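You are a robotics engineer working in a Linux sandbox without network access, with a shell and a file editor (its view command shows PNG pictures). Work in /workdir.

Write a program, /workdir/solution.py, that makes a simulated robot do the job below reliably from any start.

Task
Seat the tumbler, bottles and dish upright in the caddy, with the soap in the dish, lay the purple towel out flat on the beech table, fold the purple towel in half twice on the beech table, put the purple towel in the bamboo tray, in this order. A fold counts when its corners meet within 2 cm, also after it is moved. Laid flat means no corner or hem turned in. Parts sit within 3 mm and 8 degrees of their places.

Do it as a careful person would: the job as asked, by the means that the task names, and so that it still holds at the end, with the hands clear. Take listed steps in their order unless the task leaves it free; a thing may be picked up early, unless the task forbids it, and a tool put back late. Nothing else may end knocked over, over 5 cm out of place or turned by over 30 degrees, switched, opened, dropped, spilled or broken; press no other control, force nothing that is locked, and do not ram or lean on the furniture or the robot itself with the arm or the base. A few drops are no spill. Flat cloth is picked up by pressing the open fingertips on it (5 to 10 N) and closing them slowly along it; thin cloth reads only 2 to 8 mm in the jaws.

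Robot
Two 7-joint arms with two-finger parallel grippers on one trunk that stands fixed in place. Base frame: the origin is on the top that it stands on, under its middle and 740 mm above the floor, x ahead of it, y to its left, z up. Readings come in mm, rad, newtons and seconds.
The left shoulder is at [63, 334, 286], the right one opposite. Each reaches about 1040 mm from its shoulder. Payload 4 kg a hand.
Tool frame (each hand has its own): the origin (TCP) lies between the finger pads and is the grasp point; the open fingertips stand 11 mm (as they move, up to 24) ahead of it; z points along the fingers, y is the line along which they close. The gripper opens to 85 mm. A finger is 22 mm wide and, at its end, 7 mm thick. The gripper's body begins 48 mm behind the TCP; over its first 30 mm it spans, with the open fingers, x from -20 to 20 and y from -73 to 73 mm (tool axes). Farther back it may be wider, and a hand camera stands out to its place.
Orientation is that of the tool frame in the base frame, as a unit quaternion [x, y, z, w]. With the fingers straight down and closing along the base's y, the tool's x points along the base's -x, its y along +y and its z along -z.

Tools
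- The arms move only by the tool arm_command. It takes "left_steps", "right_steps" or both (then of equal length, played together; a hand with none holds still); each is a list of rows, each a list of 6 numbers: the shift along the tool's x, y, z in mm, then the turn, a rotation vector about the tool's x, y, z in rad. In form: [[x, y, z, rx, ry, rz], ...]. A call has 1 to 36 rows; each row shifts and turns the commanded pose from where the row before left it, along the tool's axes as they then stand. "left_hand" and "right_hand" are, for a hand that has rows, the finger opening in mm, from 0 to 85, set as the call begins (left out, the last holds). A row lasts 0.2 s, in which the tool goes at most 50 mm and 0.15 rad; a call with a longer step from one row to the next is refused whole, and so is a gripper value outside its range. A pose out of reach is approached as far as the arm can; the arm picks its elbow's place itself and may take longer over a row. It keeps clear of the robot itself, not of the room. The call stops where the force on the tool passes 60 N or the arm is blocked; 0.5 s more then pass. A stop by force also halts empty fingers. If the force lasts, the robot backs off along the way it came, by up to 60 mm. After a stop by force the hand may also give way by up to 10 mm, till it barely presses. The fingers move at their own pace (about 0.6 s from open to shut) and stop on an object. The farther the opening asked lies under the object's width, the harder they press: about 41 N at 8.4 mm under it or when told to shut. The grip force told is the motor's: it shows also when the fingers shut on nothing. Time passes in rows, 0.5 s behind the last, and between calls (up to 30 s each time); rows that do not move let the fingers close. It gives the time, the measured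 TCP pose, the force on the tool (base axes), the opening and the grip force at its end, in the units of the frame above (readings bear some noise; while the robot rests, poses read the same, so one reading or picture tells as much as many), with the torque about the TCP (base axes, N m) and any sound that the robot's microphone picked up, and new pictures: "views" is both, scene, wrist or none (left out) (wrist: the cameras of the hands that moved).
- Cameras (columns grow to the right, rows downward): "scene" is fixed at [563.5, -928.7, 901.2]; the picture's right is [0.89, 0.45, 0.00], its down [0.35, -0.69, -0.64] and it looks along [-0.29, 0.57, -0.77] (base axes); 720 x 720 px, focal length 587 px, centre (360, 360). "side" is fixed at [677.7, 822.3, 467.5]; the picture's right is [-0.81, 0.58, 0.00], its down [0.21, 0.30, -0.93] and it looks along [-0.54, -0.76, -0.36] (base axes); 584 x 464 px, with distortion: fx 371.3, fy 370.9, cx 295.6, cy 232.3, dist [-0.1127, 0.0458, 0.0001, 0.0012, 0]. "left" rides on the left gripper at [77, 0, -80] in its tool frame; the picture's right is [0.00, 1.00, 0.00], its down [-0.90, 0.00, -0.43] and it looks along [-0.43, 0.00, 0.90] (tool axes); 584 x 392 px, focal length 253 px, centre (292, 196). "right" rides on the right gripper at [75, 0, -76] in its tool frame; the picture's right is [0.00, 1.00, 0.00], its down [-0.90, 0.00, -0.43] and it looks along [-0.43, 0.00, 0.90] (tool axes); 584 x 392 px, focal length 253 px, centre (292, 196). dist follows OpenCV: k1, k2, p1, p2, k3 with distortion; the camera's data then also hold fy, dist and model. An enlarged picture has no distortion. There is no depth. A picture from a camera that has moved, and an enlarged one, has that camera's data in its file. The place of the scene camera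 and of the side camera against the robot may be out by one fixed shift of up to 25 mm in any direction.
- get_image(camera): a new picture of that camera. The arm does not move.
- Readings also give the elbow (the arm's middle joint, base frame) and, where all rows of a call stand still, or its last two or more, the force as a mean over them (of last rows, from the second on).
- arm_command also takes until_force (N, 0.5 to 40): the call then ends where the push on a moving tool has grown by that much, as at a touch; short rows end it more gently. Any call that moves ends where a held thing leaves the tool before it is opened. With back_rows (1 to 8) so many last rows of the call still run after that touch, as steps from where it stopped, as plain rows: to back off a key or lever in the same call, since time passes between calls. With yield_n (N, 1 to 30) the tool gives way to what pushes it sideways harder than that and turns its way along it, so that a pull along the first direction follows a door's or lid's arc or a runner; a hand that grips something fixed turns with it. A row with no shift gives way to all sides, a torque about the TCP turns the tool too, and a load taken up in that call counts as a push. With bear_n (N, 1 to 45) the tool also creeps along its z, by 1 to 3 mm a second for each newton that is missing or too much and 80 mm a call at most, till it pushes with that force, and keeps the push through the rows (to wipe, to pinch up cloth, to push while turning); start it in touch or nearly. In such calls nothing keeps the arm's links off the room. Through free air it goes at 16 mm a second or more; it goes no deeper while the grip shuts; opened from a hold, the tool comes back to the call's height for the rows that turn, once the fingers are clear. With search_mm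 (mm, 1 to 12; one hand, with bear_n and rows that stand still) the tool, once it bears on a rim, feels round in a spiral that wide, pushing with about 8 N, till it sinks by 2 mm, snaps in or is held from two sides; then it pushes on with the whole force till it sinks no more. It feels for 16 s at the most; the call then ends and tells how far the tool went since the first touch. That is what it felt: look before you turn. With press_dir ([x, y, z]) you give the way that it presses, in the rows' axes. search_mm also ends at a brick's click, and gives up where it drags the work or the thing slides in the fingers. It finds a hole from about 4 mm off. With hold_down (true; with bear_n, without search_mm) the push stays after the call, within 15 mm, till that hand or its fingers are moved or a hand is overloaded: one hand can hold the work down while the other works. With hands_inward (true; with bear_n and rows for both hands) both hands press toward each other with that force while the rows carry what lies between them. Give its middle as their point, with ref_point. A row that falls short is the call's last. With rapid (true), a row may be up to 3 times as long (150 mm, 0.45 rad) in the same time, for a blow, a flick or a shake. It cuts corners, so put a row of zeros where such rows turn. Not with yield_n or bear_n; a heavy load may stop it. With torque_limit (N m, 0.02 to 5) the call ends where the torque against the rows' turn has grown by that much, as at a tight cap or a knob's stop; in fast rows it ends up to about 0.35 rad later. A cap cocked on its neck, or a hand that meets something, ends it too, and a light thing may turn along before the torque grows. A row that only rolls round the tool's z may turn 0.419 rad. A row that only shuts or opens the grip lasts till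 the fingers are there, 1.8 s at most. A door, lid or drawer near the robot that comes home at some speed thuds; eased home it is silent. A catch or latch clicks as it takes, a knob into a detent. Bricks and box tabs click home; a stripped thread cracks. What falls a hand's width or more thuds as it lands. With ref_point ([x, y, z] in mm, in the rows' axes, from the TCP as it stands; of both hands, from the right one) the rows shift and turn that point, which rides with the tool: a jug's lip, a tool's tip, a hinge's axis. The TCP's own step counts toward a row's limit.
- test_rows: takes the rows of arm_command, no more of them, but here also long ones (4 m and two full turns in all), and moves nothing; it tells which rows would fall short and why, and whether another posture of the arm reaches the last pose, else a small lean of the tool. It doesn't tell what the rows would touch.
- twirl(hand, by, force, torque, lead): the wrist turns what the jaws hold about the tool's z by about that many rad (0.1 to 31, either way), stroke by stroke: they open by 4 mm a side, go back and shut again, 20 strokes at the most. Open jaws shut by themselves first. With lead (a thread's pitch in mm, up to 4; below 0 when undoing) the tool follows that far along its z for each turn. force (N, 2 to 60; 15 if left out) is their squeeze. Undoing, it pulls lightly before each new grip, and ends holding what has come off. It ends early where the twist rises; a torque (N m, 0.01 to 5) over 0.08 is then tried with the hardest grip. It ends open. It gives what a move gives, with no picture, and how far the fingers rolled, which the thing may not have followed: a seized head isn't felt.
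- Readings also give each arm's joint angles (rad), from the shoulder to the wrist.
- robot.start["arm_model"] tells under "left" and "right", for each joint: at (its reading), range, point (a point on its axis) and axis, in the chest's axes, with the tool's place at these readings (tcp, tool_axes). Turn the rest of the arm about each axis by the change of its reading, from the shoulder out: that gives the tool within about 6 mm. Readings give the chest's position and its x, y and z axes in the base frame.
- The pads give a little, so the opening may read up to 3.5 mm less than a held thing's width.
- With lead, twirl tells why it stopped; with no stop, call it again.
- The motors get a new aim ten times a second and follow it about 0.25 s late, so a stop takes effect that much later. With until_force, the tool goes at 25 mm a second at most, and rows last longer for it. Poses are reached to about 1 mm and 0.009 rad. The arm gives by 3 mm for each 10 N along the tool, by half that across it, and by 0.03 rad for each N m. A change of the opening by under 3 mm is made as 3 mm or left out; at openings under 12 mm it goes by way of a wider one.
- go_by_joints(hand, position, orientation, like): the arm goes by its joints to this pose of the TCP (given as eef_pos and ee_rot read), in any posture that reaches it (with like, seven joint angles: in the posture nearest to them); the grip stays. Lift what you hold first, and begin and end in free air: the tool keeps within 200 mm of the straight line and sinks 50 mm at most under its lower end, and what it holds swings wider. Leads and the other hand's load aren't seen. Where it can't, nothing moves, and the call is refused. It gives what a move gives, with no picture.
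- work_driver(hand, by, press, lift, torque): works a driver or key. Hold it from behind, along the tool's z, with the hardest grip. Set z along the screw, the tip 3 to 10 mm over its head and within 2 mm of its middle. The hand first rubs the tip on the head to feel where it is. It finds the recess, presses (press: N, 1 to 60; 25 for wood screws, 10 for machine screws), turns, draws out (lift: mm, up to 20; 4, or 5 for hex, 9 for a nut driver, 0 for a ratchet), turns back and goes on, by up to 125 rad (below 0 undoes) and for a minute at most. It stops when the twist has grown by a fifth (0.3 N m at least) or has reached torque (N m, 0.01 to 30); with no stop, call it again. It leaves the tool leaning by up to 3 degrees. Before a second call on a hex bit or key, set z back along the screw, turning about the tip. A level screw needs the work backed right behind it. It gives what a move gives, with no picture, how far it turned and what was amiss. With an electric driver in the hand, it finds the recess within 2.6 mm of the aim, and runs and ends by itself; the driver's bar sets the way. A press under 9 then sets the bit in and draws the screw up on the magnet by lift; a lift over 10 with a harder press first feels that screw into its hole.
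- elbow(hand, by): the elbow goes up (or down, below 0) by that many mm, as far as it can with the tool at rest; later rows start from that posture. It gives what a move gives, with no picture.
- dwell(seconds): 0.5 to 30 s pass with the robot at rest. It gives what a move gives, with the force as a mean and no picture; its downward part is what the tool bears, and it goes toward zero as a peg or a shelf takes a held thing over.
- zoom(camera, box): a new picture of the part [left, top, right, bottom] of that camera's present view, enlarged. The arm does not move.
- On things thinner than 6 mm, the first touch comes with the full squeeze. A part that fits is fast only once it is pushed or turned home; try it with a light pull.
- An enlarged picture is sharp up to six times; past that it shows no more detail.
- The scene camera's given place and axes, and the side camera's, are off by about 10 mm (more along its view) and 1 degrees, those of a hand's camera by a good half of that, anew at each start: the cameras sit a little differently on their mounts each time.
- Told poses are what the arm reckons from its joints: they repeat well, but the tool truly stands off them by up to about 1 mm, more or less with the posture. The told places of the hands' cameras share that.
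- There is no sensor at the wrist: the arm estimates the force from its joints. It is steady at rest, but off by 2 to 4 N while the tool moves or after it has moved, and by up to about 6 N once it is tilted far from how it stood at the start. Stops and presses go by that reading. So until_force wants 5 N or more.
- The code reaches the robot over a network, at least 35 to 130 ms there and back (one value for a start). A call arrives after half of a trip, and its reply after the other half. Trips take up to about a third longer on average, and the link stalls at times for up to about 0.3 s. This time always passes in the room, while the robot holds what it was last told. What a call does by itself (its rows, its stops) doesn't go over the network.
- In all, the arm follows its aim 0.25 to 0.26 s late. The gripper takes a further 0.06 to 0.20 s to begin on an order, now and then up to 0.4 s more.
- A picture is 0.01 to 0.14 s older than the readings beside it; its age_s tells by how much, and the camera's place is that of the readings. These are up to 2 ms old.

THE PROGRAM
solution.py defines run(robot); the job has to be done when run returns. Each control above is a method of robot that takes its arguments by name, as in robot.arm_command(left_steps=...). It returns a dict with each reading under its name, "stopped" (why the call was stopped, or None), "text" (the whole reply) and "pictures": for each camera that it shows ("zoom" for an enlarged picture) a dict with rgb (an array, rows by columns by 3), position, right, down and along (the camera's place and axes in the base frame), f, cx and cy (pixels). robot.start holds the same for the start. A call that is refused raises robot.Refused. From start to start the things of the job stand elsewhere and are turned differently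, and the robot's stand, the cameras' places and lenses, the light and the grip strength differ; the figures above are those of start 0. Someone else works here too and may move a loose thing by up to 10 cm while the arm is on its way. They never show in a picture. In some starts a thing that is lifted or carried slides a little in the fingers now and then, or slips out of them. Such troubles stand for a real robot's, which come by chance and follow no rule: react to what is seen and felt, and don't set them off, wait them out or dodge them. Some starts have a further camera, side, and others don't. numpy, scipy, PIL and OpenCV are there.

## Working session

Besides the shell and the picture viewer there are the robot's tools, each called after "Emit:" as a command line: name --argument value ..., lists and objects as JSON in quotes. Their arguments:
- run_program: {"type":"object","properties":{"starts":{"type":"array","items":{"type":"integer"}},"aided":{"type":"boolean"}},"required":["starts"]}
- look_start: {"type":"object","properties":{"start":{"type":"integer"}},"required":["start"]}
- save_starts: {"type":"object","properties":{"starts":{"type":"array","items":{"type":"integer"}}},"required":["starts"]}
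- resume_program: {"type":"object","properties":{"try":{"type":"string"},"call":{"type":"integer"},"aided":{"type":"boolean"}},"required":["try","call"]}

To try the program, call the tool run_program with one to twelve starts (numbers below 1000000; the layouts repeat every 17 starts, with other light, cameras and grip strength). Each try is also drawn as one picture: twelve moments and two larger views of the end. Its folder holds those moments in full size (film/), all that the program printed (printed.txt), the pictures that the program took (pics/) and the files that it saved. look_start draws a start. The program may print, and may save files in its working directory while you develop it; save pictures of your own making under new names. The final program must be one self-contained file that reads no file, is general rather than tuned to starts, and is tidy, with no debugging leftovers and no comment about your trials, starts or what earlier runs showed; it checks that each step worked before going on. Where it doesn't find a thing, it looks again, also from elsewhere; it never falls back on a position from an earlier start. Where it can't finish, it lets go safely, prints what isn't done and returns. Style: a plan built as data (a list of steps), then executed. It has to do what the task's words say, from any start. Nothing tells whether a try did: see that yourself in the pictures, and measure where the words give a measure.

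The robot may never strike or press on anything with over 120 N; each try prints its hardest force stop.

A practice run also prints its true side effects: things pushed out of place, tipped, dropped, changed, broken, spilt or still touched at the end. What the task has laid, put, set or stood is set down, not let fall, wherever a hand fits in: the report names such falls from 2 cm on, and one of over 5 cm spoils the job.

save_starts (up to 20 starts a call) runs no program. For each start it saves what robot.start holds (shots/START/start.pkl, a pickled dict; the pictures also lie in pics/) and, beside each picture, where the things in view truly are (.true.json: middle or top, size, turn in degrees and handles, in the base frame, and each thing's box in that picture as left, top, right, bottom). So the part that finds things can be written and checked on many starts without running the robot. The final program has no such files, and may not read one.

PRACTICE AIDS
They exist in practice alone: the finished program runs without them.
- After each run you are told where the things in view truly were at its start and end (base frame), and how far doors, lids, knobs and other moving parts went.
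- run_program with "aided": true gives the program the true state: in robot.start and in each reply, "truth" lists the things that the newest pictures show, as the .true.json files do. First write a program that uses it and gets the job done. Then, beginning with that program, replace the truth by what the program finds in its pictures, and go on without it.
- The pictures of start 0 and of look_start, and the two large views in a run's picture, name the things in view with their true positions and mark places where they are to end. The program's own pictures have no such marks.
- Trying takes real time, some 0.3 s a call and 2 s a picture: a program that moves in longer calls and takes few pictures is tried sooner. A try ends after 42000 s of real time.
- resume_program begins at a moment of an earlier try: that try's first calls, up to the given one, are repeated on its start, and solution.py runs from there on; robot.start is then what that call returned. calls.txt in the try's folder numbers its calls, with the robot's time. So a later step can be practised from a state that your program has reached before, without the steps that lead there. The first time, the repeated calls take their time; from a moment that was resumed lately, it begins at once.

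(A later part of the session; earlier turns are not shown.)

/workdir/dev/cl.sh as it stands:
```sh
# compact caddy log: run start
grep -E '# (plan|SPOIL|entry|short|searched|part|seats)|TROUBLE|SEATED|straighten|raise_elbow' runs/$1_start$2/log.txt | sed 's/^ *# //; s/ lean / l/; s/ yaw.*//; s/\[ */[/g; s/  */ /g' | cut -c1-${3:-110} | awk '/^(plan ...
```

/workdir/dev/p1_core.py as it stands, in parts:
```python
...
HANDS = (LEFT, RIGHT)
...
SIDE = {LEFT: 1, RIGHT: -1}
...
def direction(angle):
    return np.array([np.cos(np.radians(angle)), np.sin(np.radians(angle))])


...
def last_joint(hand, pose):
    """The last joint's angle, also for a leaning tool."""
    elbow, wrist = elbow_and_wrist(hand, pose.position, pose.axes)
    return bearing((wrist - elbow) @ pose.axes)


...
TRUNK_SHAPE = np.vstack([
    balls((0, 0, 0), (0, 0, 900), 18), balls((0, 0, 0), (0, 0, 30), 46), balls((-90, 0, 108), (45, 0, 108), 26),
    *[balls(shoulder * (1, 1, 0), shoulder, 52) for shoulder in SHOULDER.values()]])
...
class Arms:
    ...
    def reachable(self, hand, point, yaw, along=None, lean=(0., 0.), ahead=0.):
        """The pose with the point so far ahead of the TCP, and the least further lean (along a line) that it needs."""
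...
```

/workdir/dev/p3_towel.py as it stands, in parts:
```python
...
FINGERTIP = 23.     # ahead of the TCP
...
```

```bash
cd /workdir/runs; for s in 0 3 11 8 1; do echo "== $s"; grep -A14 -E "^FOLD1" 020_start$s/log.txt | grep -vE "PIC|oblong" | cut -c1-170 | tail -n +5 | head -0; grep -E "^FOLD1|fold_across|brush|^FOLD2|^TRAY|far " 020_start$s/log.txt | grep -v PIC| cut -c1-175; done 2>/dev/null | head -70; for s in 12 13 15; do echo "== 019 $s";  grep -E "^FOLD1|^FOLD2|^TRAY" 019_start$s/log.txt | sed 's/(array.*\])) //' | cut -c1-120; done
```

```text
== 0
FOLD1 True ([[539, -201, 8], [537, -198, 3], [537, 99, 3], [542, 95, 15]], 0.5) [4, 6, 300]
096_fold_across_take t240 L[326, -8, 112]w8.5F2 R[525, -13, 110]w8.1F1 ([[553,-166,8],[550,-163,3],[530,-11,88],[533,-11,97]],0.31)  
   # far [ 311.9 -181.1] [ 557.1 -170.6] shifts [ 10.2 -10.4   0. ] [10.   0.5  0. ]
099_folds_fold_across t243 L[337, -100, 57]w8.5F2 R[536, -91, 57]w8.1F2 ([[553,-166,8],[550,-163,3],[541,-90,35],[544,-89,44]],0.26)  
101_fold_across_brush_open t244 L[337, -100, 57]w60.0F2 R[537, -91, 56]w60.0F3 ([[553,-166,8],[550,-163,3],[546,-87,30],[551,-94,42]],0.26)  
102_fold_across_brush_open t247 L[337, -60, 97]w60.0F4 R[538, -52, 94]w60.0F3 ([[553,-166,8],[550,-163,3],[546,-87,30],[551,-94,42]],0.26)  
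104_fold_across_brush_open t248 L[337, -60, 96]w0.0F3 R[538, -52, 94]w0.0F3 ([[553,-166,8],[550,-163,3],[546,-87,30],[551,-94,42]],0.26)  
105_fold_across_brush_open t254 L[335, -185, 57]w0.0F3 R[536, -175, 53]w0.0F3 ([[553,-166,8],[551,-163,3],[548,-152,27],[556,-171,20]],0.27)  
107_brush_open_rise t256 L[335, -125, 261]w0.0F1 R[536, -237, 260]w0.0F2 ([[553,-166,8],[551,-163,3],[548,-152,27],[556,-171,20]],0.27)  
FOLD2 False ([[553, -166, 8], [551, -163, 3], [548, -152, 27], [556, -171, 20]], 0.27) [4, 21, 15]
TRAY True ([[492, 161, 14], [487, 162, 9], [495, 179, 27], [492, 160, 27]], 0.23) [5, 19, 19]
== 3
FOLD1 True ([[543, -196, 9], [540, -194, 3], [535, 101, 3], [541, 101, 10]], 0.51) [4, 6, 297]
098_fold_across_take t241 L[325, -9, 112]w9.2F2 R[526, -9, 109]w7.5F1 ([[556,-157,9],[553,-156,3],[531,-4,83],[531,-6,94]],0.3)  
   # far [ 313.7 -178.2] [ 559.7 -160.8] shifts [ 8.7 -6.6  0. ] [8.2 6.  0. ]
101_folds_fold_across t243 L[337, -97, 56]w9.2F3 R[536, -82, 57]w7.5F1 ([[556,-157,9],[553,-156,3],[542,-77,31],[542,-79,41]],0.26)  
103_fold_across_brush_open t245 L[337, -96, 57]w60.5F2 R[536, -82, 57]w60.5F2 ([[556,-157,9],[553,-156,3],[542,-89,53],[551,-105,36]],0.26)  
104_fold_across_brush_open t246 L[336, -56, 98]w60.5F3 R[536, -42, 93]w60.5F2 ([[556,-157,8],[553,-156,3],[547,-141,26],[554,-163,22]],0.27)  
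106_fold_across_brush_open t248 L[336, -56, 97]w0.0F3 R[536, -42, 92]w0.0F2 ([[556,-157,8],[553,-156,3],[547,-141,26],[554,-163,22]],0.27)  
107_fold_across_brush_open t252 L[337, -181, 56]w0.0F2 R[537, -166, 53]w0.0F3 ([[556,-157,8],[553,-156,3],[547,-141,26],[554,-163,22]],0.27)  
109_brush_open_rise t255 L[336, -122, 260]w0.0F3 R[536, -227, 260]w0.0F1 ([[556,-157,8],[553,-156,3],[547,-141,26],[554,-163,22]],0.27)  
FOLD2 False ([[556, -157, 8], [553, -156, 3], [547, -141, 26], [554, -163, 22]], 0.27) [3, 23, 18]
TRAY False ([[523, 183, 15], [520, 185, 9], [516, 196, 36], [519, 181, 28]], 0.2) [4, 15, 15]
== 11
FOLD1 True ([[531, -197, 12], [528, -195, 3], [540, 101, 3], [545, 101, 13]], 0.5) [4, 5, 298]
096_fold_across_take t241 L[326, 5, 110]w8.9F1 R[524, -7, 109]w7.9F3 ([[544,-167,12],[541,-166,3],[533,-6,86],[536,-6,94]],0.31)  
   # far [ 302.4 -168.4] [ 547.7 -170.8] shifts [  5.9 -13.5   0. ] [ 6.2 -4.5  0. ]
099_folds_fold_across t243 L[331, -89, 57]w8.9F1 R[530, -90, 57]w7.9F3 ([[544,-168,12],[541,-166,3],[539,-89,34],[542,-89,42]],0.25)  
101_fold_across_brush_open t245 L[331, -89, 57]w60.0F1 R[530, -90, 57]w60.0F3 ([[544,-168,12],[541,-166,3],[539,-78,26],[545,-85,35]],0.25)  
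102_fold_across_brush_open t246 L[332, -48, 97]w60.0F2 R[532, -50, 93]w60.0F2 ([[545,-168,11],[541,-166,3],[541,-81,26],[547,-90,34]],0.25)  
104_fold_across_brush_open t248 L[332, -48, 97]w0.0F2 R[532, -50, 93]w0.0F2 ([[545,-168,11],[541,-166,3],[541,-81,26],[547,-90,34]],0.25)  
105_fold_across_brush_open t253 L[327, -174, 56]w0.0F2 R[526, -175, 53]w0.0F2 ([[545,-168,9],[541,-166,3],[538,-155,22],[543,-175,23]],0.26)  
107_brush_open_rise t255 L[327, -113, 260]w0.0F2 R[526, -235, 260]w0.0F1 ([[545,-168,9],[541,-166,3],[538,-155,22],[543,-175,23]],0.26)  
FOLD2 False ([[545, -168, 9], [541, -166, 3], [538, -155, 22], [543, -175, 23]], 0.26) [4, 21, 15]
TRAY True ([[505, 214, 15], [501, 216, 9], [502, 233, 28], [503, 214, 29]], 0.23) [4, 19, 19]
== 8
FOLD1 False ([[531, -235, 11], [526, -248, 3], [522, 50, 3], [516, 61, 13]], 0.51) [14, 13, 309]
099_fold_across_take t245 L[320, -53, 113]w7.7F1 R[506, -50, 110]w8.3F1 ([[540,-204,12],[536,-217,3],[515,-47,86],[512,-47,94]],0.33)  
   # far [ 297.7 -230.6] [ 543.7 -210.5] shifts [  6.6 -13.9   0. ] [ 6.  -1.7  0. ]
102_folds_fold_across t248 L[326, -148, 56]w7.7F3 R[515, -133, 58]w8.3F1 ([[541,-204,12],[537,-217,3],[524,-130,33],[521,-130,41]],0.28)  
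104_fold_across_brush_open t249 L[326, -148, 56]w60.5F2 R[514, -132, 57]w60.8F1 ([[541,-204,12],[536,-217,3],[527,-116,30],[526,-118,38]],0.28)  
105_fold_across_brush_open t250 L[326, -108, 98]w60.5F2 R[514, -92, 92]w60.8F0 ([[541,-204,12],[536,-217,3],[527,-116,30],[526,-118,38]],0.28)  
107_fold_across_brush_open t252 L[326, -108, 98]w0.0F2 R[514, -92, 93]w0.0F0 ([[541,-204,12],[536,-217,3],[527,-116,30],[526,-118,38]],0.28)  
108_fold_across_brush_open t256 L[326, -233, 56]w0.0F2 R[515, -217, 54]w0.0F1 ([[541,-204,9],[537,-218,3],[531,-178,23],[528,-210,21]],0.28)  
110_brush_open_rise t259 L[327, -172, 260]w0.0F2 R[515, -276, 259]w0.0F1 ([[541,-204,9],[537,-218,3],[531,-178,23],[528,-210,21]],0.28)  
FOLD2 False ([[541, -204, 9], [537, -218, 3], [531, -178, 23], [528, -210, 21]], 0.28) [15, 32, 40]
TRAY False ([[527, 114, 19], [522, 107, 31], [523, 141, 29], [519, 113, 32]], 0.23) [9, 28, 34]
== 1
FOLD1 True ([[532, -189, 8], [526, -199, 3], [529, 96, 4], [520, 107, 10]], 0.51) [12, 14, 306]
096_fold_across_take t239 L[316, -8, 111]w7.9F2 R[510, -9, 109]w7.6F1 ([[539,-156,9],[533,-168,3],[524,-7,86],[519,-7,95]],0.31)  
   # far [ 293.4 -171.5] [ 540.9 -163.4] shifts [ 5.3 -3.1  0. ] [5.2 2.  0. ]
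099_folds_fold_across t242 L[324, -91, 57]w7.9F2 R[517, -84, 57]w7.6F2 ([[539,-156,9],[533,-168,3],[531,-82,34],[526,-81,42]],0.27)  
101_fold_across_brush_open t243 L[324, -91, 57]w60.0F2 R[517, -84, 57]w60.4F2 ([[539,-156,9],[533,-168,3],[534,-71,35],[529,-66,37]],0.27)  
102_fold_across_brush_open t244 L[323, -50, 97]w60.0F1 R[517, -44, 93]w60.4F1 ([[539,-156,9],[533,-168,3],[534,-71,35],[529,-66,37]],0.27)  
104_fold_across_brush_open t246 L[323, -50, 97]w0.0F2 R[517, -44, 92]w0.0F2 ([[539,-156,9],[533,-168,3],[534,-71,35],[529,-66,37]],0.27)  
105_fold_across_brush_open t250 L[324, -176, 57]w0.0F0 R[518, -169, 54]w0.0F2 ([[539,-156,9],[533,-168,3],[536,-127,21],[530,-163,22]],0.27)  
107_brush_open_rise t253 L[324, -116, 260]w0.0F1 R[517, -229, 259]w0.0F2 ([[539,-156,9],[533,-168,3],[536,-127,21],[530,-163,22]],0.27)  
FOLD2 False ([[539, -156, 9], [533, -168, 3], [536, -127, 21], [530, -163, 22]], 0.27) [13, 36, 41]
TRAY False ([[522, 169, 20], [516, 164, 32], [522, 207, 26], [516, 172, 33]], 0.22) [8, 36, 43]
== 019 12
FOLD1 ([[535, 102, 3], [543, 99, 12], [544, -197, 12], [539, -195, 4]], 0.5) {'10': 8, '20': 299, '21': 296, '30': 297, 
FOLD2 ([[544, -194, 21], [561, -205, 3], [561, -166, 9], [556, -165, 3]], 0.29) {'10': 20, '20': 32, '21': 39, '30': 31,
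TRAY [383. 265.] ([[496, 220, 13], [499, 244, 9], [506, 244, 14], [498, 249, 9]], 0.2) {'10': 24, '20': 26, '21': 7, '30
== 019 13
FOLD1 ([[534, 99, 3], [543, 100, 8], [538, -197, 11], [531, -198, 3]], 0.5) {'10': 9, '20': 296, '21': 297, '30': 297, '
FOLD2 ([[532, -196, 16], [535, -211, 5], [547, -181, 10], [539, -182, 3]], 0.28) {'10': 15, '20': 21, '21': 32, '30': 15
TRAY [375. 288.] ([[492, 222, 25], [485, 208, 13], [497, 232, 15], [490, 234, 9]], 0.21) {'10': 15, '20': 11, '21': 26, 
== 019 15
FOLD1 ([[533, 101, 3], [542, 95, 11], [538, -200, 8], [537, -195, 3]], 0.51) {'10': 10, '20': 301, '21': 295, '30': 296,
FOLD2 ([[543, -188, 9], [555, -201, 3], [549, -166, 8], [547, -162, 3]], 0.29) {'10': 17, '20': 22, '21': 35, '30': 26, 
```

```bash
cd /workdir/runs; ls 020_start0/*closeup*.png 020_start3/*closeup*.png 020_start11/*closeup*.png 020_start1/*closeup*.png; cat ../dev/cl.sh; cat ../dev/crop.py; cat ../dev/ld.py
```

```text
020_start0/111_folds_closeup.png
020_start0/132_folds_closeup.png
020_start1/111_folds_closeup.png
020_start1/132_folds_closeup.png
020_start11/111_folds_closeup.png
020_start11/132_folds_closeup.png
020_start3/113_folds_closeup.png
020_start3/134_folds_closeup.png
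# compact caddy log: run start
grep -E '# (plan|SPOIL|entry|short|searched|part|seats)|TROUBLE|SEATED|straighten|raise_elbow' runs/$1_start$2/log.txt | sed 's/^ *# //; s/ lean / l/; s/ yaw.*//; s/\[ */[/g; s/  */ /g' | cut -c1-${3:-110} | awk '/^(plan|TROUBLE)/{printf "\n"} {printf "%s | ", $0}'; echo
import sys, cv2, numpy as np
# crop.py out cols size files... : crops round the purple part, contrast stretched
out, cols, S = sys.argv[1], int(sys.argv[2]), int(sys.argv[3])
ims=[]
for f in sys.argv[4:]:
    im=cv2.imread(f); l=np.log(cv2.GaussianBlur(im,(0,0),0.8).astype(np.float32)+8)
    m=((l[...,0]+l[...,2]-2*l[...,1]>0.35)&(l[...,0]>l[...,2])).astype(np.uint8)
    m=cv2.morphologyEx(m,cv2.MORPH_OPEN,np.ones((5,5),np.uint8))
    ys,xs=np.nonzero(m)
    if len(ys)<10: ys,xs=np.array([0,im.shape[0]-1]),np.array([0,im.shape[1]-1])
    cx,cy=(xs.min()+xs.max())/2,(ys.min()+ys.max())/2; r=max(np.ptp(xs),np.ptp(ys))/2*1.12+8
    k=S/(2*r); M=np.array([[k,0,S/2-k*cx],[0,k,S/2-k*cy]])
    c=cv2.warpAffine(im,M,(S,S),flags=cv2.INTER_CUBIC)
    g=np.percentile(im[m>0].max(1),99.5) if m.any() else 255
    c=np.clip(c*(235./g),0,255).astype(np.uint8)
    cv2.putText(c,'/'.join(f.split('/')[-2:])[:-4],(3,14),0,0.5,(0,255,255),1); ims.append(c)
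rows=(len(ims)+cols-1)//cols
W=np.zeros((rows*S,cols*S,3),np.uint8)
for k,i in enumerate(ims): W[k//cols*S:k//cols*S+S,k%cols*S:k%cols*S+S]=i
cv2.imwrite(out,W)
# loads the library parts and saved pictures for offline work
import pickle,glob,sys,os,numpy as np,cv2
exec(''.join(open('/workdir/dev/'+f).read() for f in ('p1_core.py','p2a_see.py','p2_caddy.py','p3_towel.py','p4_plan.py') if os.path.exists('/workdir/dev/'+f)))
np.set_printoptions(precision=1,suppress=True,linewidth=200)
def load(f,fix=None):
    d=pickle.load(open(f,'rb')); h=d.get('camera') or {'r':'right','l':'left'}[os.path.basename(f)[0]]
    if h in HANDS: v=View(d,Rotation.from_quat(d['last'][h+'_ee_rot']).as_matrix(),np.zeros(6) if fix is None else d['fix'][h] if fix is True else fix)
    else: v=View(d,np.eye(3),np.zeros(6))
    if 'colour' in d and h in HANDS: v.table_colour=d['colour'][h]
    v.d=d; v.hand=h; v.truth=d.get('truth') or d['last'].get('truth') or []
    return v
def towel(v): return next((np.array(t['own_corners']) for t in v.truth if 'own_corners' in t),None)

KINDS={'caddy':CADDY,'tumbler':TUMBLER,'bottle':BOTTLE,'dish':DISH,'soap':SOAP}
def err(p,truth):
    T=[t for t in truth if t['name'].split()[-1]==p.kind.name]
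    if not T: return 'no truth'
    t=min(T,key=lambda t:length(t['centre']-p.middle)); e=p.middle-t['centre']
    s=f"{p.kind.name[:4]} e({e[0]:.1f},{e[1]:.1f},{e[2]:.1f}) tilt {p.tilt:.1f}/{t['tilt']}"
    if p.kind.size[0]!=p.kind.size[1]: s+=f" yaw {wrap(2*(bearing(p.axes[:,1])-t['yaw']))/2:.1f}"
    return s
def draw(v,things):
    im=v.rgb.copy()
    for p in things:
        for pc in p.kind.pieces:
            pts,n,found,ok=find_edges(v,p,pc,2)
            for q,o in zip(v.pixel(p.place(pts)),ok): cv2.circle(im,tuple(np.int32(q*16)),12,(0,255,0) if o else (255,0,0),-1,16,4)
    return im
def true_thing(t):
    k=KINDS[t['name'].split()[-1]]; R=turn((0,0,t['yaw']+90))
    if t['tilt']==90: R=turn((0,0,t['yaw']+90))@turn((0,90,0))
    return Thing(k,np.array(t['centre'])-k.size[2]/2*R[:,2],R)
```

```bash
cd /workdir/runs; python3 ../dev/crop.py /tmp/a.png 3 420 020_start0/111_folds_closeup.png 020_start3/113_folds_closeup.png 020_start11/111_folds_closeup.png 020_start0/132_folds_closeup.png 020_start3/134_folds_closeup.png 020_start11/132_folds_closeup.png; grep -E "PIC" 020_start0/log.txt | tail -22 | tr '\n' ';'
```

```text
030_take_tip_sight PIC right;032_take_tip_sight PIC right;039_take_tip_sight PIC left;042_take_tip_sight PIC left;044_take_tip_sight PIC left;054_open_up_lay_by_ear PIC left;063_outline_survey PIC right;074_outline_survey PIC right;081_outline_survey PIC right;091_outline_survey PIC right;097_folds_fold_across PIC left;098_folds_fold_across PIC right;100_fold_across_side PIC side;103_LOOK_side PIC side;106_LOOK_side PIC side;109_outline_survey PIC right;111_folds_closeup PIC right;114_put_in_find_tray PIC left;116_put_in_find_tray PIC left;123_put_in_side PIC side;130_outline_survey PIC left;132_folds_closeup PIC left;
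```

View /tmp/a.png

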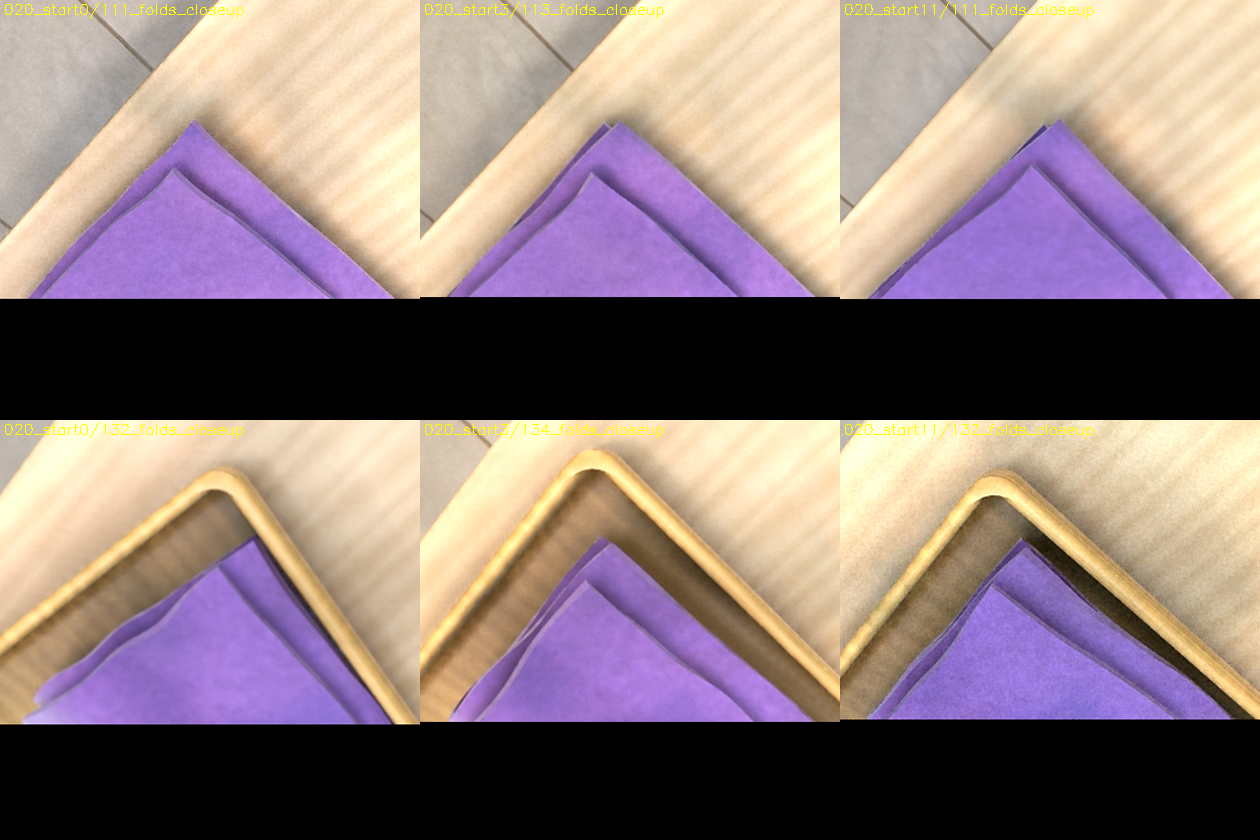

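```bash
cd /workdir/runs; python3 ../dev/crop.py /tmp/a.png 3 420 020_start0/100_fold_across_side.png 020_start0/103_LOOK_side.png 020_start0/106_LOOK_side.png 020_start0/109_outline_survey.png 020_start0/091_outline_survey.png 020_start0/130_outline_survey.png
```

```text
(no output)
```

View /tmp/a.png

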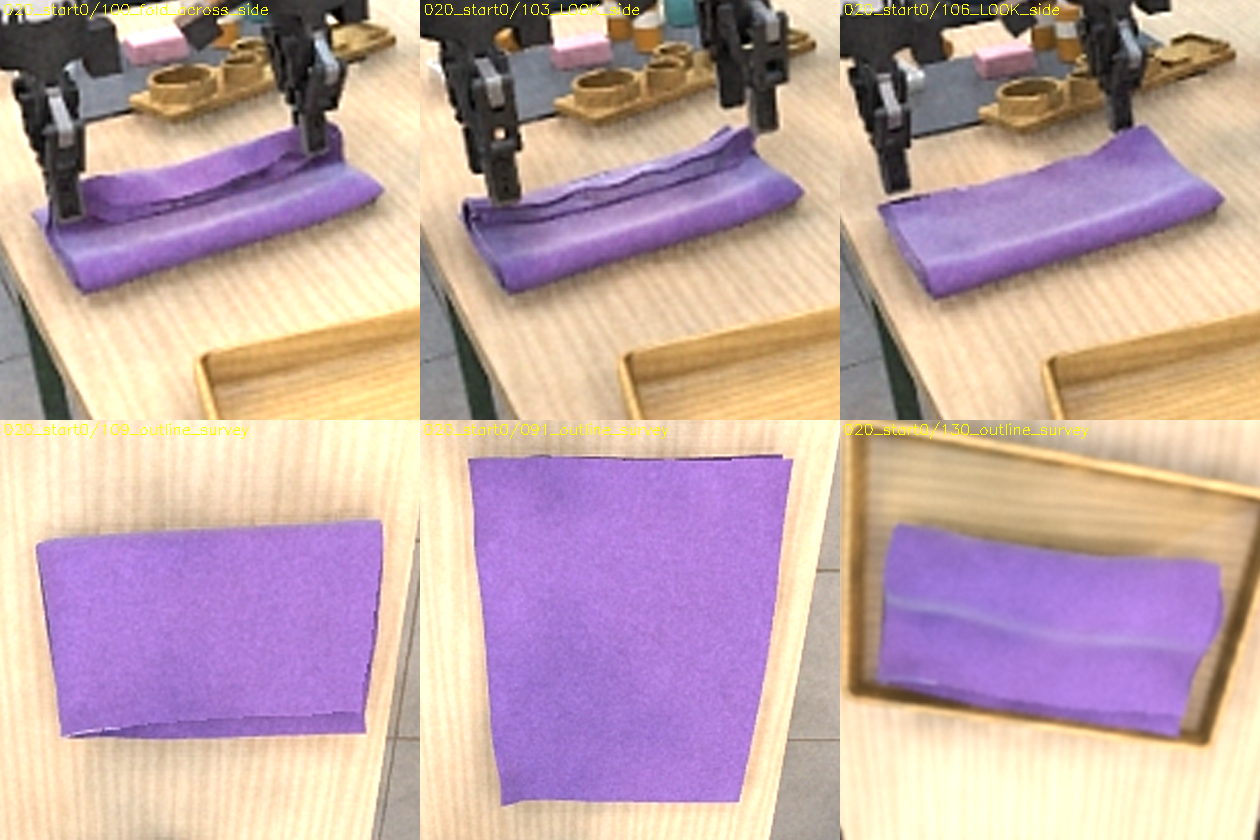

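```bash
cd /workdir/runs; for s in 6 7 8 9 10 11; do if grep -q "^FOLD2" 018_start$s/log.txt; then echo "== $s"; awk '/^FOLD1/{f=1} f{print} /^FOLD2/{exit}' 018_start$s/log.txt | grep -vE "PIC|park|survey|straighten|elbow" | sed 's/(array.*\])) //' | cut -c1-160 | tail -n 11; fi; done
```

```text
== 7
FOLD1 ([[407, 93, 8], [418, 88, 3], [426, -206, 3], [418, -201, 3]], 0.38) {'10': 12, '20': 299, '21': 294, '30': 294, '31': 289, '32': 9}
119_take_pinch t299 L[452, -62, 35]w49.9F6 R[303, -58, 32]w50.5F5 ([[407,92,8],[418,87,3],[426,-206,3],[419,-201,3]],0.38)  
120_take_pinch t300 L[452, -62, 34]w50.5F8 R[303, -59, 30]w50.5F4 ([[407,92,8],[418,87,3],[426,-206,3],[419,-201,3]],0.38)  
121_take_pinch t302 L[453, -62, 35]w4.3F9 R[304, -57, 30]w4.7F10 ([[414,81,8],[425,75,3],[427,-199,3],[420,-193,3]],0.35)  
122_drape_take t307 L[451, -276, 183]w4.0F3 R[305, -277, 185]w4.0F2 ([[474,-288,3],[500,-259,29],[503,-344,32],[481,-334,15]],0.16)  
124_fold_mid_drape t310 L[452, -76, 47]w4.0F2 R[306, -76, 47]w4.0F2 ([[460,-275,3],[486,-186,5],[510,-233,3],[415,-321,6]],0.33)  
126_drape_release t311 L[452, -52, 60]w34.1F2 R[305, -51, 60]w34.1F1 ([[460,-275,3],[486,-186,5],[510,-233,3],[415,-321,6]],0.34)  
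127_release_rise t313 L[452, 9, 260]w34.1F4 R[305, -113, 260]w34.1F0 ([[460,-275,3],[486,-186,5],[510,-233,3],[415,-321,6]],0.34)  
FOLD2 ([[460, -275, 3], [486, -186, 5], [510, -233, 3], [415, -321, 6]], 0.34) {'10': 92, '20': 65, '21': 52, '30': 64, '31': 152, '32': 129}
== 9
FOLD1 ([[514, -211, 3], [506, -221, 6], [518, 76, 9], [515, 86, 3]], 0.51) {'10': 12, '20': 287, '21': 297, '30': 297, '31': 307, '32': 10}
193_take_pinch t433 L[499, -68, 31]w49.7F1 R[296, -67, 30]w50.4F2 ([[515,-211,3],[506,-221,6],[520,75,9],[516,85,3]],0.51)  
194_take_pinch t434 L[499, -68, 28]w50.0F7 R[297, -66, 27]w50.8F9 ([[515,-211,3],[506,-221,6],[520,75,9],[516,85,3]],0.51)  
195_take_pinch t439 L[501, -70, 30]w7.2F9 R[298, -65, 30]w7.9F8 ([[517,-203,4],[513,-203,9],[525,54,9],[520,73,3]],0.47)  
196_drape_take t444 L[496, -248, 181]w6.5F1 R[299, -250, 184]w6.8F4 ([[435,-257,4],[508,-276,38],[518,-252,37],[342,-123,3]],0.21)  
198_fold_mid_drape t447 L[496, -49, 46]w6.5F2 R[299, -49, 45]w6.5F4 ([[422,-254,16],[516,-188,7],[521,-181,3],[352,-85,3]],0.32)  
200_drape_release t448 L[498, -24, 60]w34.4F2 R[299, -24, 60]w34.4F6 ([[422,-254,17],[516,-188,7],[521,-181,3],[352,-85,3]],0.34)  
201_release_rise t451 L[497, 36, 260]w34.4F3 R[299, -85, 259]w34.4F4 ([[422,-254,17],[516,-188,7],[521,-181,3],[352,-85,3]],0.34)  
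FOLD2 ([[422, -254, 17], [516, -188, 7], [521, -181, 3], [352, -85, 3]], 0.34) {'10': 114, '20': 123, '21': 8, '30': 182, '31': 193, '32': 194}
== 10
FOLD1 ([[510, 105, 6], [520, 88, 3], [519, -210, 4], [524, -194, 9]], 0.52) {'10': 19, '20': 315, '21': 298, '30': 299, '31': 282, '32': 16}
142_take_pinch t311 L[504, -49, 30]w69.9F0 R[300, -53, 31]w69.9F3 ([[510,105,6],[520,88,3],[519,-210,4],[524,-194,9]],0.52)  
143_take_pinch t312 L[504, -49, 24]w69.9F3 R[300, -53, 24]w69.9F3 ([[511,104,6],[520,88,3],[519,-210,4],[525,-194,9]],0.52)  
144_take_pinch t315 L[504, -52, 30]w10.5F10 R[302, -51, 30]w11.1F8 ([[520,72,9],[527,63,3],[524,-183,4],[529,-165,9]],0.44)  
145_drape_take t318 L[502, -210, 171]w8.4F2 R[299, -214, 174]w10.1F1 ([[519,-222,34],[520,-245,27],[523,-253,28],[529,-255,64]],0.12)  
147_fold_mid_drape t322 L[503, -13, 47]w8.4F2 R[301, -12, 48]w10.1F2 ([[521,-121,3],[522,-144,4],[525,-158,6],[532,-132,20]],0.26)  
149_drape_release t323 L[503, 12, 60]w34.4F3 R[302, 12, 61]w34.0F3 ([[521,-121,3],[522,-144,4],[525,-158,6],[532,-132,20]],0.29)  
150_release_rise t325 L[502, 72, 260]w34.4F1 R[301, -48, 260]w34.0F2 ([[521,-121,3],[522,-144,4],[525,-158,6],[532,-132,20]],0.29)  
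FOLD2 ([[521, -121, 3], [522, -144, 4], [525, -158, 6], [532, -132, 20]], 0.29) {'10': 23, '20': 37, '21': 14, '30': 15, '31': 15, '32': 26}
```

```bash
cd /workdir; cat /tmp/dry/t1.py; cat dev/ed.py; cat > /tmp/r1.py <<'E'
exec(open('/workdir/dev/ld.py').read())
class A(Arms):
    def __init__(s): s.obstacles=TRUNK_SHAPE
a=A()
for x in (86,92,110,130,150):
  for fy in (-50,-60,-105,-132):
    out=[]
    for hand in HANDS:
        for yaw in (90,270):
            try:
                p=a.reachable(hand,(x,fy+132*SIDE[hand],3),yaw,direction(90),np.zeros(2),FINGERTIP); out.append(f"{hand[0]}{yaw}: {p.lean[1]:.0f} j7 {last_joint(hand,p):.0f}")
            except Trouble: out.append(f'{hand[0]}{yaw}: no')
    print(x,fy,' | '.join(out))
E
python3 /tmp/r1.py
```

```text
import warnings; warnings.simplefilter("ignore")
import sys; sys.path[:0]=['/workdir','/workdir/dev']
import fake, solution as S, numpy as np, traceback, builtins
S.pickle=type('P',(),{'dump':staticmethod(lambda *a:0)}); S.cv2.imwrite=lambda *a:0; S.open=lambda *a:builtins.open('/dev/null','wb')
fake.Robot.zoom=lambda s,camera,box: dict(s.st,pictures={'zoom':s.get_image(camera)['pictures'][camera]})
for k in map(int,sys.argv[1:]):
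    r=fake.Robot(k); arms,w,cd=S.setup(r); t=[x for x in r.start['truth'] if x['name']=='towel tray'][0]
    S.find_rims=lambda *a:(S.Thing(S.TRAY,np.r_[t['top'][:2],0],S.turn((0,0,t['yaw']+90))),1)
    S.align=lambda v,m:np.zeros(6); S.scene=S.side=lambda a:None; S.print=lambda *a,**k:0
    def T(name,f):
        try: return f()
        except S.Trouble as t: print('  TROUBLE',name,t,[ (x.name,x.lineno) for x in traceback.extract_tb(t.__traceback__)][2:-1]); w.put_down()
    T('cal',lambda:arms.calibrate(S.CALIBRATION_SPOTS)); T('mark',lambda:w.mark_out(cd)); low,high=w.low,w.high
    print('== start',k,round(low),round(high),round(w.flat_y),round(w.fold_y))
    def put(size,mid,turn=0): r.size,r.mid,r.turn=size,mid,turn; w.expect(*mid)
    put((300,200),(302,(low+high)/2-50))
    ob=w.lay_by_ear
    def lbe():
        h=arms.position('right')[:2]; r.size=(500,300); r.turn=35; r.mid=h+(-5,-10)+250*S.direction(35)+150*S.direction(125)
        ob(); r.turn=0
    w.lay_by_ear=lbe
    T('open',w.spread)
    put((494,300),(312,w.flat_y)); T('forward',w.spread)
    put((490,300),(380,w.flat_y)); T('drag',w.spread)
    put((497,297),(312,w.flat_y)); assert w.is_flat(); T('fold1',w.fold_lengthwise)
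    put((250,297),(420,w.fold_y)); assert w.is_halved(); T('fold2',w.fold_across)
    for a in (0,12,-12):
        put((250,150),(420,w.fold_y-50),a); assert w.is_quartered(); T('close',lambda:S.closeup(w)); T(f'put{a}',w.put_in)
    put((250,150),t['top'][:2],t['yaw']-90); assert w.is_in_tray(); T('close',lambda:S.closeup(w))
    T('out',lambda:w.hang_from(w.outline())); T('down',w.put_down); T('park',w.park_both); assert w.is_parked()
def edit(f):
    global s,F
    s=open('/workdir/dev/'+f).read(); F='/workdir/dev/'+f
def rep(a,b):
    global s
    assert s.count(a)==1,(s.count(a),a)
    s=s.replace(a,b); open(F,'w').write(s)
def cut(a,b,new):
    global s
    i=s.index(a); j=s.index(b,i); s=s[:i]+new+s[j:]; open(F,'w').write(s)
86 -50 l90: no | l270: no | r90: -21 j7 -179 | r270: -21 j7 1
86 -60 l90: no | l270: no | r90: -24 j7 -179 | r270: -24 j7 1
86 -105 l90: no | l270: no | r90: -33 j7 180 | r270: -33 j7 -0
86 -132 l90: 42 j7 -2 | l270: no | r90: -42 j7 179 | r270: -39 j7 -1
92 -50 l90: no | l270: 3 j7 175 | r90: -21 j7 -179 | r270: -21 j7 1
92 -60 l90: no | l270: no | r90: -24 j7 -179 | r270: -24 j7 1
92 -105 l90: no | l270: no | r90: -33 j7 180 | r270: -33 j7 -0
92 -132 l90: 39 j7 -2 | l270: 36 j7 178 | r90: -42 j7 179 | r270: -39 j7 -1
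110 -50 l90: 3 j7 -8 | l270: 3 j7 172 | r90: -21 j7 -178 | r270: -21 j7 2
110 -60 l90: 0 j7 -11 | l270: 0 j7 169 | r90: -24 j7 -178 | r270: -24 j7 2
110 -105 l90: 48 j7 -3 | l270: 48 j7 177 | r90: -33 j7 180 | r270: -33 j7 -0
110 -132 l90: 33 j7 -3 | l270: 33 j7 177 | r90: -36 j7 178 | r270: -36 j7 -2
130 -50 l90: 3 j7 -11 | l270: 3 j7 169 | r90: -21 j7 -177 | r270: -21 j7 3
130 -60 l90: 0 j7 -15 | l270: 0 j7 165 | r90: -21 j7 -178 | r270: -21 j7 2
130 -105 l90: 42 j7 -4 | l270: 42 j7 176 | r90: -30 j7 179 | r270: -30 j7 -1
130 -132 l90: 27 j7 -5 | l270: 27 j7 175 | r90: -36 j7 178 | r270: -36 j7 -2
150 -50 l90: 0 j7 -20 | l270: 0 j7 160 | r90: -18 j7 -176 | r270: -18 j7 4
150 -60 l90: 0 j7 -19 | l270: 0 j7 161 | r90: -21 j7 -176 | r270: -21 j7 4
150 -105 l90: 0 j7 -17 | l270: 0 j7 163 | r90: -30 j7 -180 | r270: -30 j7 0
150 -132 l90: -9 j7 -60 | l270: -9 j7 120 | r90: -36 j7 178 | r270: -36 j7 -2
```

```bash
cd /workdir/runs; for s in 6 7 8 9 10 11; do echo "== $s"; grep -E "flip" 018_start$s/log.txt | head -3 | cut -c1-150; grep -B1 -A1 -E "drape_release" 018_start$s/log.txt | sed -n 5,8p | cut -c1-150; done; ls 018_start6 | grep -E "survey.png" | tr '\n' ' '
```

```text
== 6
LAY flip 42 60 0
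LAY flip 30 50 20
069_flatten_drape t169 L[136, 70, 35]w12.8F2 R[139, -182, 38]w12.5F2 ([[554,89,3],[155,86,8],[149,-205,8],[553,-208,6]],0.88)  
070_drape_release t170 L[136, 70, 34]w70.5F1 R[139, -182, 44]w70.0F1 ([[554,89,3],[164,88,9],[160,-207,11],[553,-208,6]],0.89)  
071_release_rise t172 L[250, 131, 259]w70.5F1 R[250, -242, 260]w70.0F2 ([[554,89,3],[164,88,9],[160,-207,11],[553,-208,6]],0.89)  
--
== 7
LAY flip 42 60 30
LAY flip 22 60 15
068_flatten_drape t161 L[139, 27, 38]w9.6F8 R[139, -140, 36]w4.3F4 ([[538,147,3],[162,42,6],[153,-157,9],[549,-146,9]],0.85)  
069_drape_release t163 L[110, 27, 42]w70.7F3 R[110, -140, 37]w70.4F1 ([[536,146,3],[158,43,6],[170,-154,12],[549,-145,9]],0.88)  
070_release_rise t165 L[250, 88, 259]w70.7F2 R[250, -201, 260]w70.4F0 ([[536,146,3],[159,46,9],[170,-153,12],[549,-145,9]],0.89)  
--
== 8
115_lay_by_ear_drape t250 L[125, 64, 35]w6.4F4 R[127, -175, 37]w2.9F3 ([[548,35,3],[102,65,3],[124,-204,21],[414,100,3]],0.4)  
116_drape_release t251 L[115, 64, 34]w70.4F2 R[117, -176, 40]w70.1F2 ([[548,35,3],[73,68,7],[109,-187,4],[414,100,3]],0.43)  
117_release_rise t253 L[249, 126, 260]w70.4F1 R[250, -236, 260]w70.1F2 ([[548,35,3],[73,68,7],[109,-187,4],[414,100,3]],0.43)  
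--
== 9
111_lay_by_ear_drape t251 L[123, 67, 36]w5.6F4 R[129, -168, 35]w2.0F3 ([[131,-189,54],[442,-62,3],[537,118,3],[118,68,2]],0.63)  
112_drape_release t253 L[115, 66, 34]w70.4F2 R[118, -168, 39]w70.0F3 ([[87,-178,3],[442,-62,3],[537,118,3],[110,68,3]],0.66)  
113_release_rise t255 L[249, 127, 260]w70.7F2 R[251, -229, 260]w70.0F4 ([[87,-178,3],[442,-62,3],[537,118,3],[110,68,3]],0.66)  
--
== 10
120_lay_by_ear_drape t258 L[123, 68, 36]w6.1F1 R[127, -170, 36]w2.7F3 ([[542,144,3],[99,69,3],[126,-190,33],[584,-152,3]],0.91)  
121_drape_release t260 L[113, 68, 35]w70.3F2 R[118, -170, 40]w70.8F4 ([[542,144,3],[65,79,4],[130,-174,55],[584,-152,3]],0.95)  
122_release_rise t262 L[250, 128, 261]w70.3F2 R[250, -231, 260]w70.8F2 ([[542,144,3],[65,79,4],[102,-204,4],[584,-152,3]],0.97)  
--
== 11
014_flatten_survey.png 058_flatten_survey.png 060_flatten_survey.png 062_flatten_survey.png 073_flatten_survey.png 083_flatten_survey.png 093_flatten_survey.png 100_flatten_survey.png 
```

```bash
cd /workdir/runs; for s in 6 7; do echo "== $s"; awk '/^LAY flip/{n++} n==2{print} /^LAY/{if(n==2&&m++)exit}' 018_start$s/log.txt | grep -vE "PIC|park|survey|straighten|elbow" | sed 's/(array.*\])) //' | cut -c1-160 | head -12; done; grep -n "flip" ../dev/x18.py ../dev/old/* 2>/dev/null | grep -v flips | cut -c1-220 | head
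```

```text
== 6
LAY flip 30 50 20
075_take_pinch t183 L[523, 76, 26]w50.8F1 R[523, -194, 26]w50.5F1 ([[554,89,2],[164,88,9],[160,-207,11],[554,-208,2]],0.89)  
076_take_pinch t185 L[524, 76, 24]w50.0F9 R[524, -194, 24]w50.8F9 ([[555,88,1],[164,88,9],[160,-207,11],[554,-208,1]],0.89)  
077_take_pinch t190 L[524, 74, 28]w6.0F9 R[524, -193, 27]w7.5F9 ([[540,87,1],[181,90,9],[180,-207,11],[539,-207,2]],0.86)  
078_drape_take t195 L[621, 74, 412]w5.5F0 R[623, -192, 409]w6.0F2 ([[638,84,375],[648,89,-53],[636,-204,-60],[638,-203,370]],0.08)  
079_flatten_drape t200 L[118, 74, 37]w5.5F1 R[120, -186, 40]w6.0F2 ([[133,87,7],[553,90,3],[554,-209,7],[132,-209,11]],0.91)  
080_drape_release t202 L[98, 74, 36]w60.5F1 R[101, -186, 44]w60.5F3 ([[137,86,11],[553,90,3],[554,-209,7],[134,-204,21]],0.93)  
081_release_rise t204 L[251, 134, 259]w60.5F1 R[250, -245, 261]w60.5F4 ([[139,85,14],[553,90,3],[554,-209,7],[134,-204,21]],0.93)  
RECT 136870 [([90.0, 88.0], 86), ([87.0, -218.0], 78), ([553.0, -210.0], 91), ([551.0, 88.0], 91)] ([[139, 85, 14], [553, 90, 3], [554, -209, 7], [134, -204, 21
EDGES [([90.0, 88.0], [87.0, -218.0], np.True_, 306), ([90.0, 88.0], [87.0, -218.0], np.True_, 306), ([553.0, -210.0], [551.0, 88.0], np.True_, 298), ([553.0, -
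LAY forward 42 60 30
== 7
LAY flip 22 60 15
079_take_pinch t188 L[512, 132, 24]w60.8F2 R[526, -134, 25]w60.5F1 ([[536,146,3],[159,46,9],[170,-153,12],[549,-145,10]],0.89)  
080_take_pinch t189 L[513, 132, 21]w61.1F10 R[527, -133, 22]w61.1F8 ([[536,146,3],[159,46,9],[170,-153,12],[549,-144,11]],0.89)  
081_take_pinch t194 L[512, 131, 27]w4.7F10 R[527, -131, 28]w8.1F9 ([[513,142,9],[185,46,9],[187,-154,12],[530,-136,17]],0.81)  
082_drape_take t199 L[620, 71, 415]w4.3F1 R[625, -192, 412]w7.1F2 ([[625,81,396],[552,99,3],[579,-197,4],[628,-196,402]],0.15)  
083_flatten_drape t204 L[116, 69, 34]w4.3F3 R[118, -183, 38]w7.1F5 ([[117,80,15],[540,96,3],[544,-202,3],[119,-190,29]],0.9)  
084_drape_release t206 L[102, 68, 34]w70.4F2 R[105, -182, 42]w70.4F1 ([[98,84,29],[540,96,3],[544,-202,3],[103,-193,34]],0.94)  
085_release_rise t208 L[249, 129, 260]w70.4F2 R[250, -243, 259]w70.4F1 ([[100,84,28],[540,96,3],[544,-202,3],[103,-193,34]],0.93)  
RECT 135487 [([66.0, 88.0], 64), ([83.0, -207.0], 90), ([544.0, -203.0], 94), ([539.0, 95.0], 91)] ([[100, 84, 28], [540, 96, 3], [544, -202, 3], [103, -193, 34
EDGES [([76.0, 52.0], [83.0, -207.0], False, 259), ([544.0, -203.0], [539.0, 95.0], np.True_, 298), ([544.0, -203.0], [539.0, 95.0], np.True_, 298)]
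LAY forward 42 60 30
../dev/x18.py:23:            forward = lays >= 2 and last == 'flip'
../dev/x18.py:29:                last = 'rear' if not front else 'forward' if forward else 'flip'; print(last, end=' '); log('LAY', last, inset, W, follow)
../dev/old/p1_x19.py:290:        flipped = joints[5] < 0 or abs(joints[4]) > 2.2
../dev/old/p1_x19.py:291:        if flipped:
../dev/old/p1_x19.py:294:        if flipped or abs(joints[2]) > 0.85:
```

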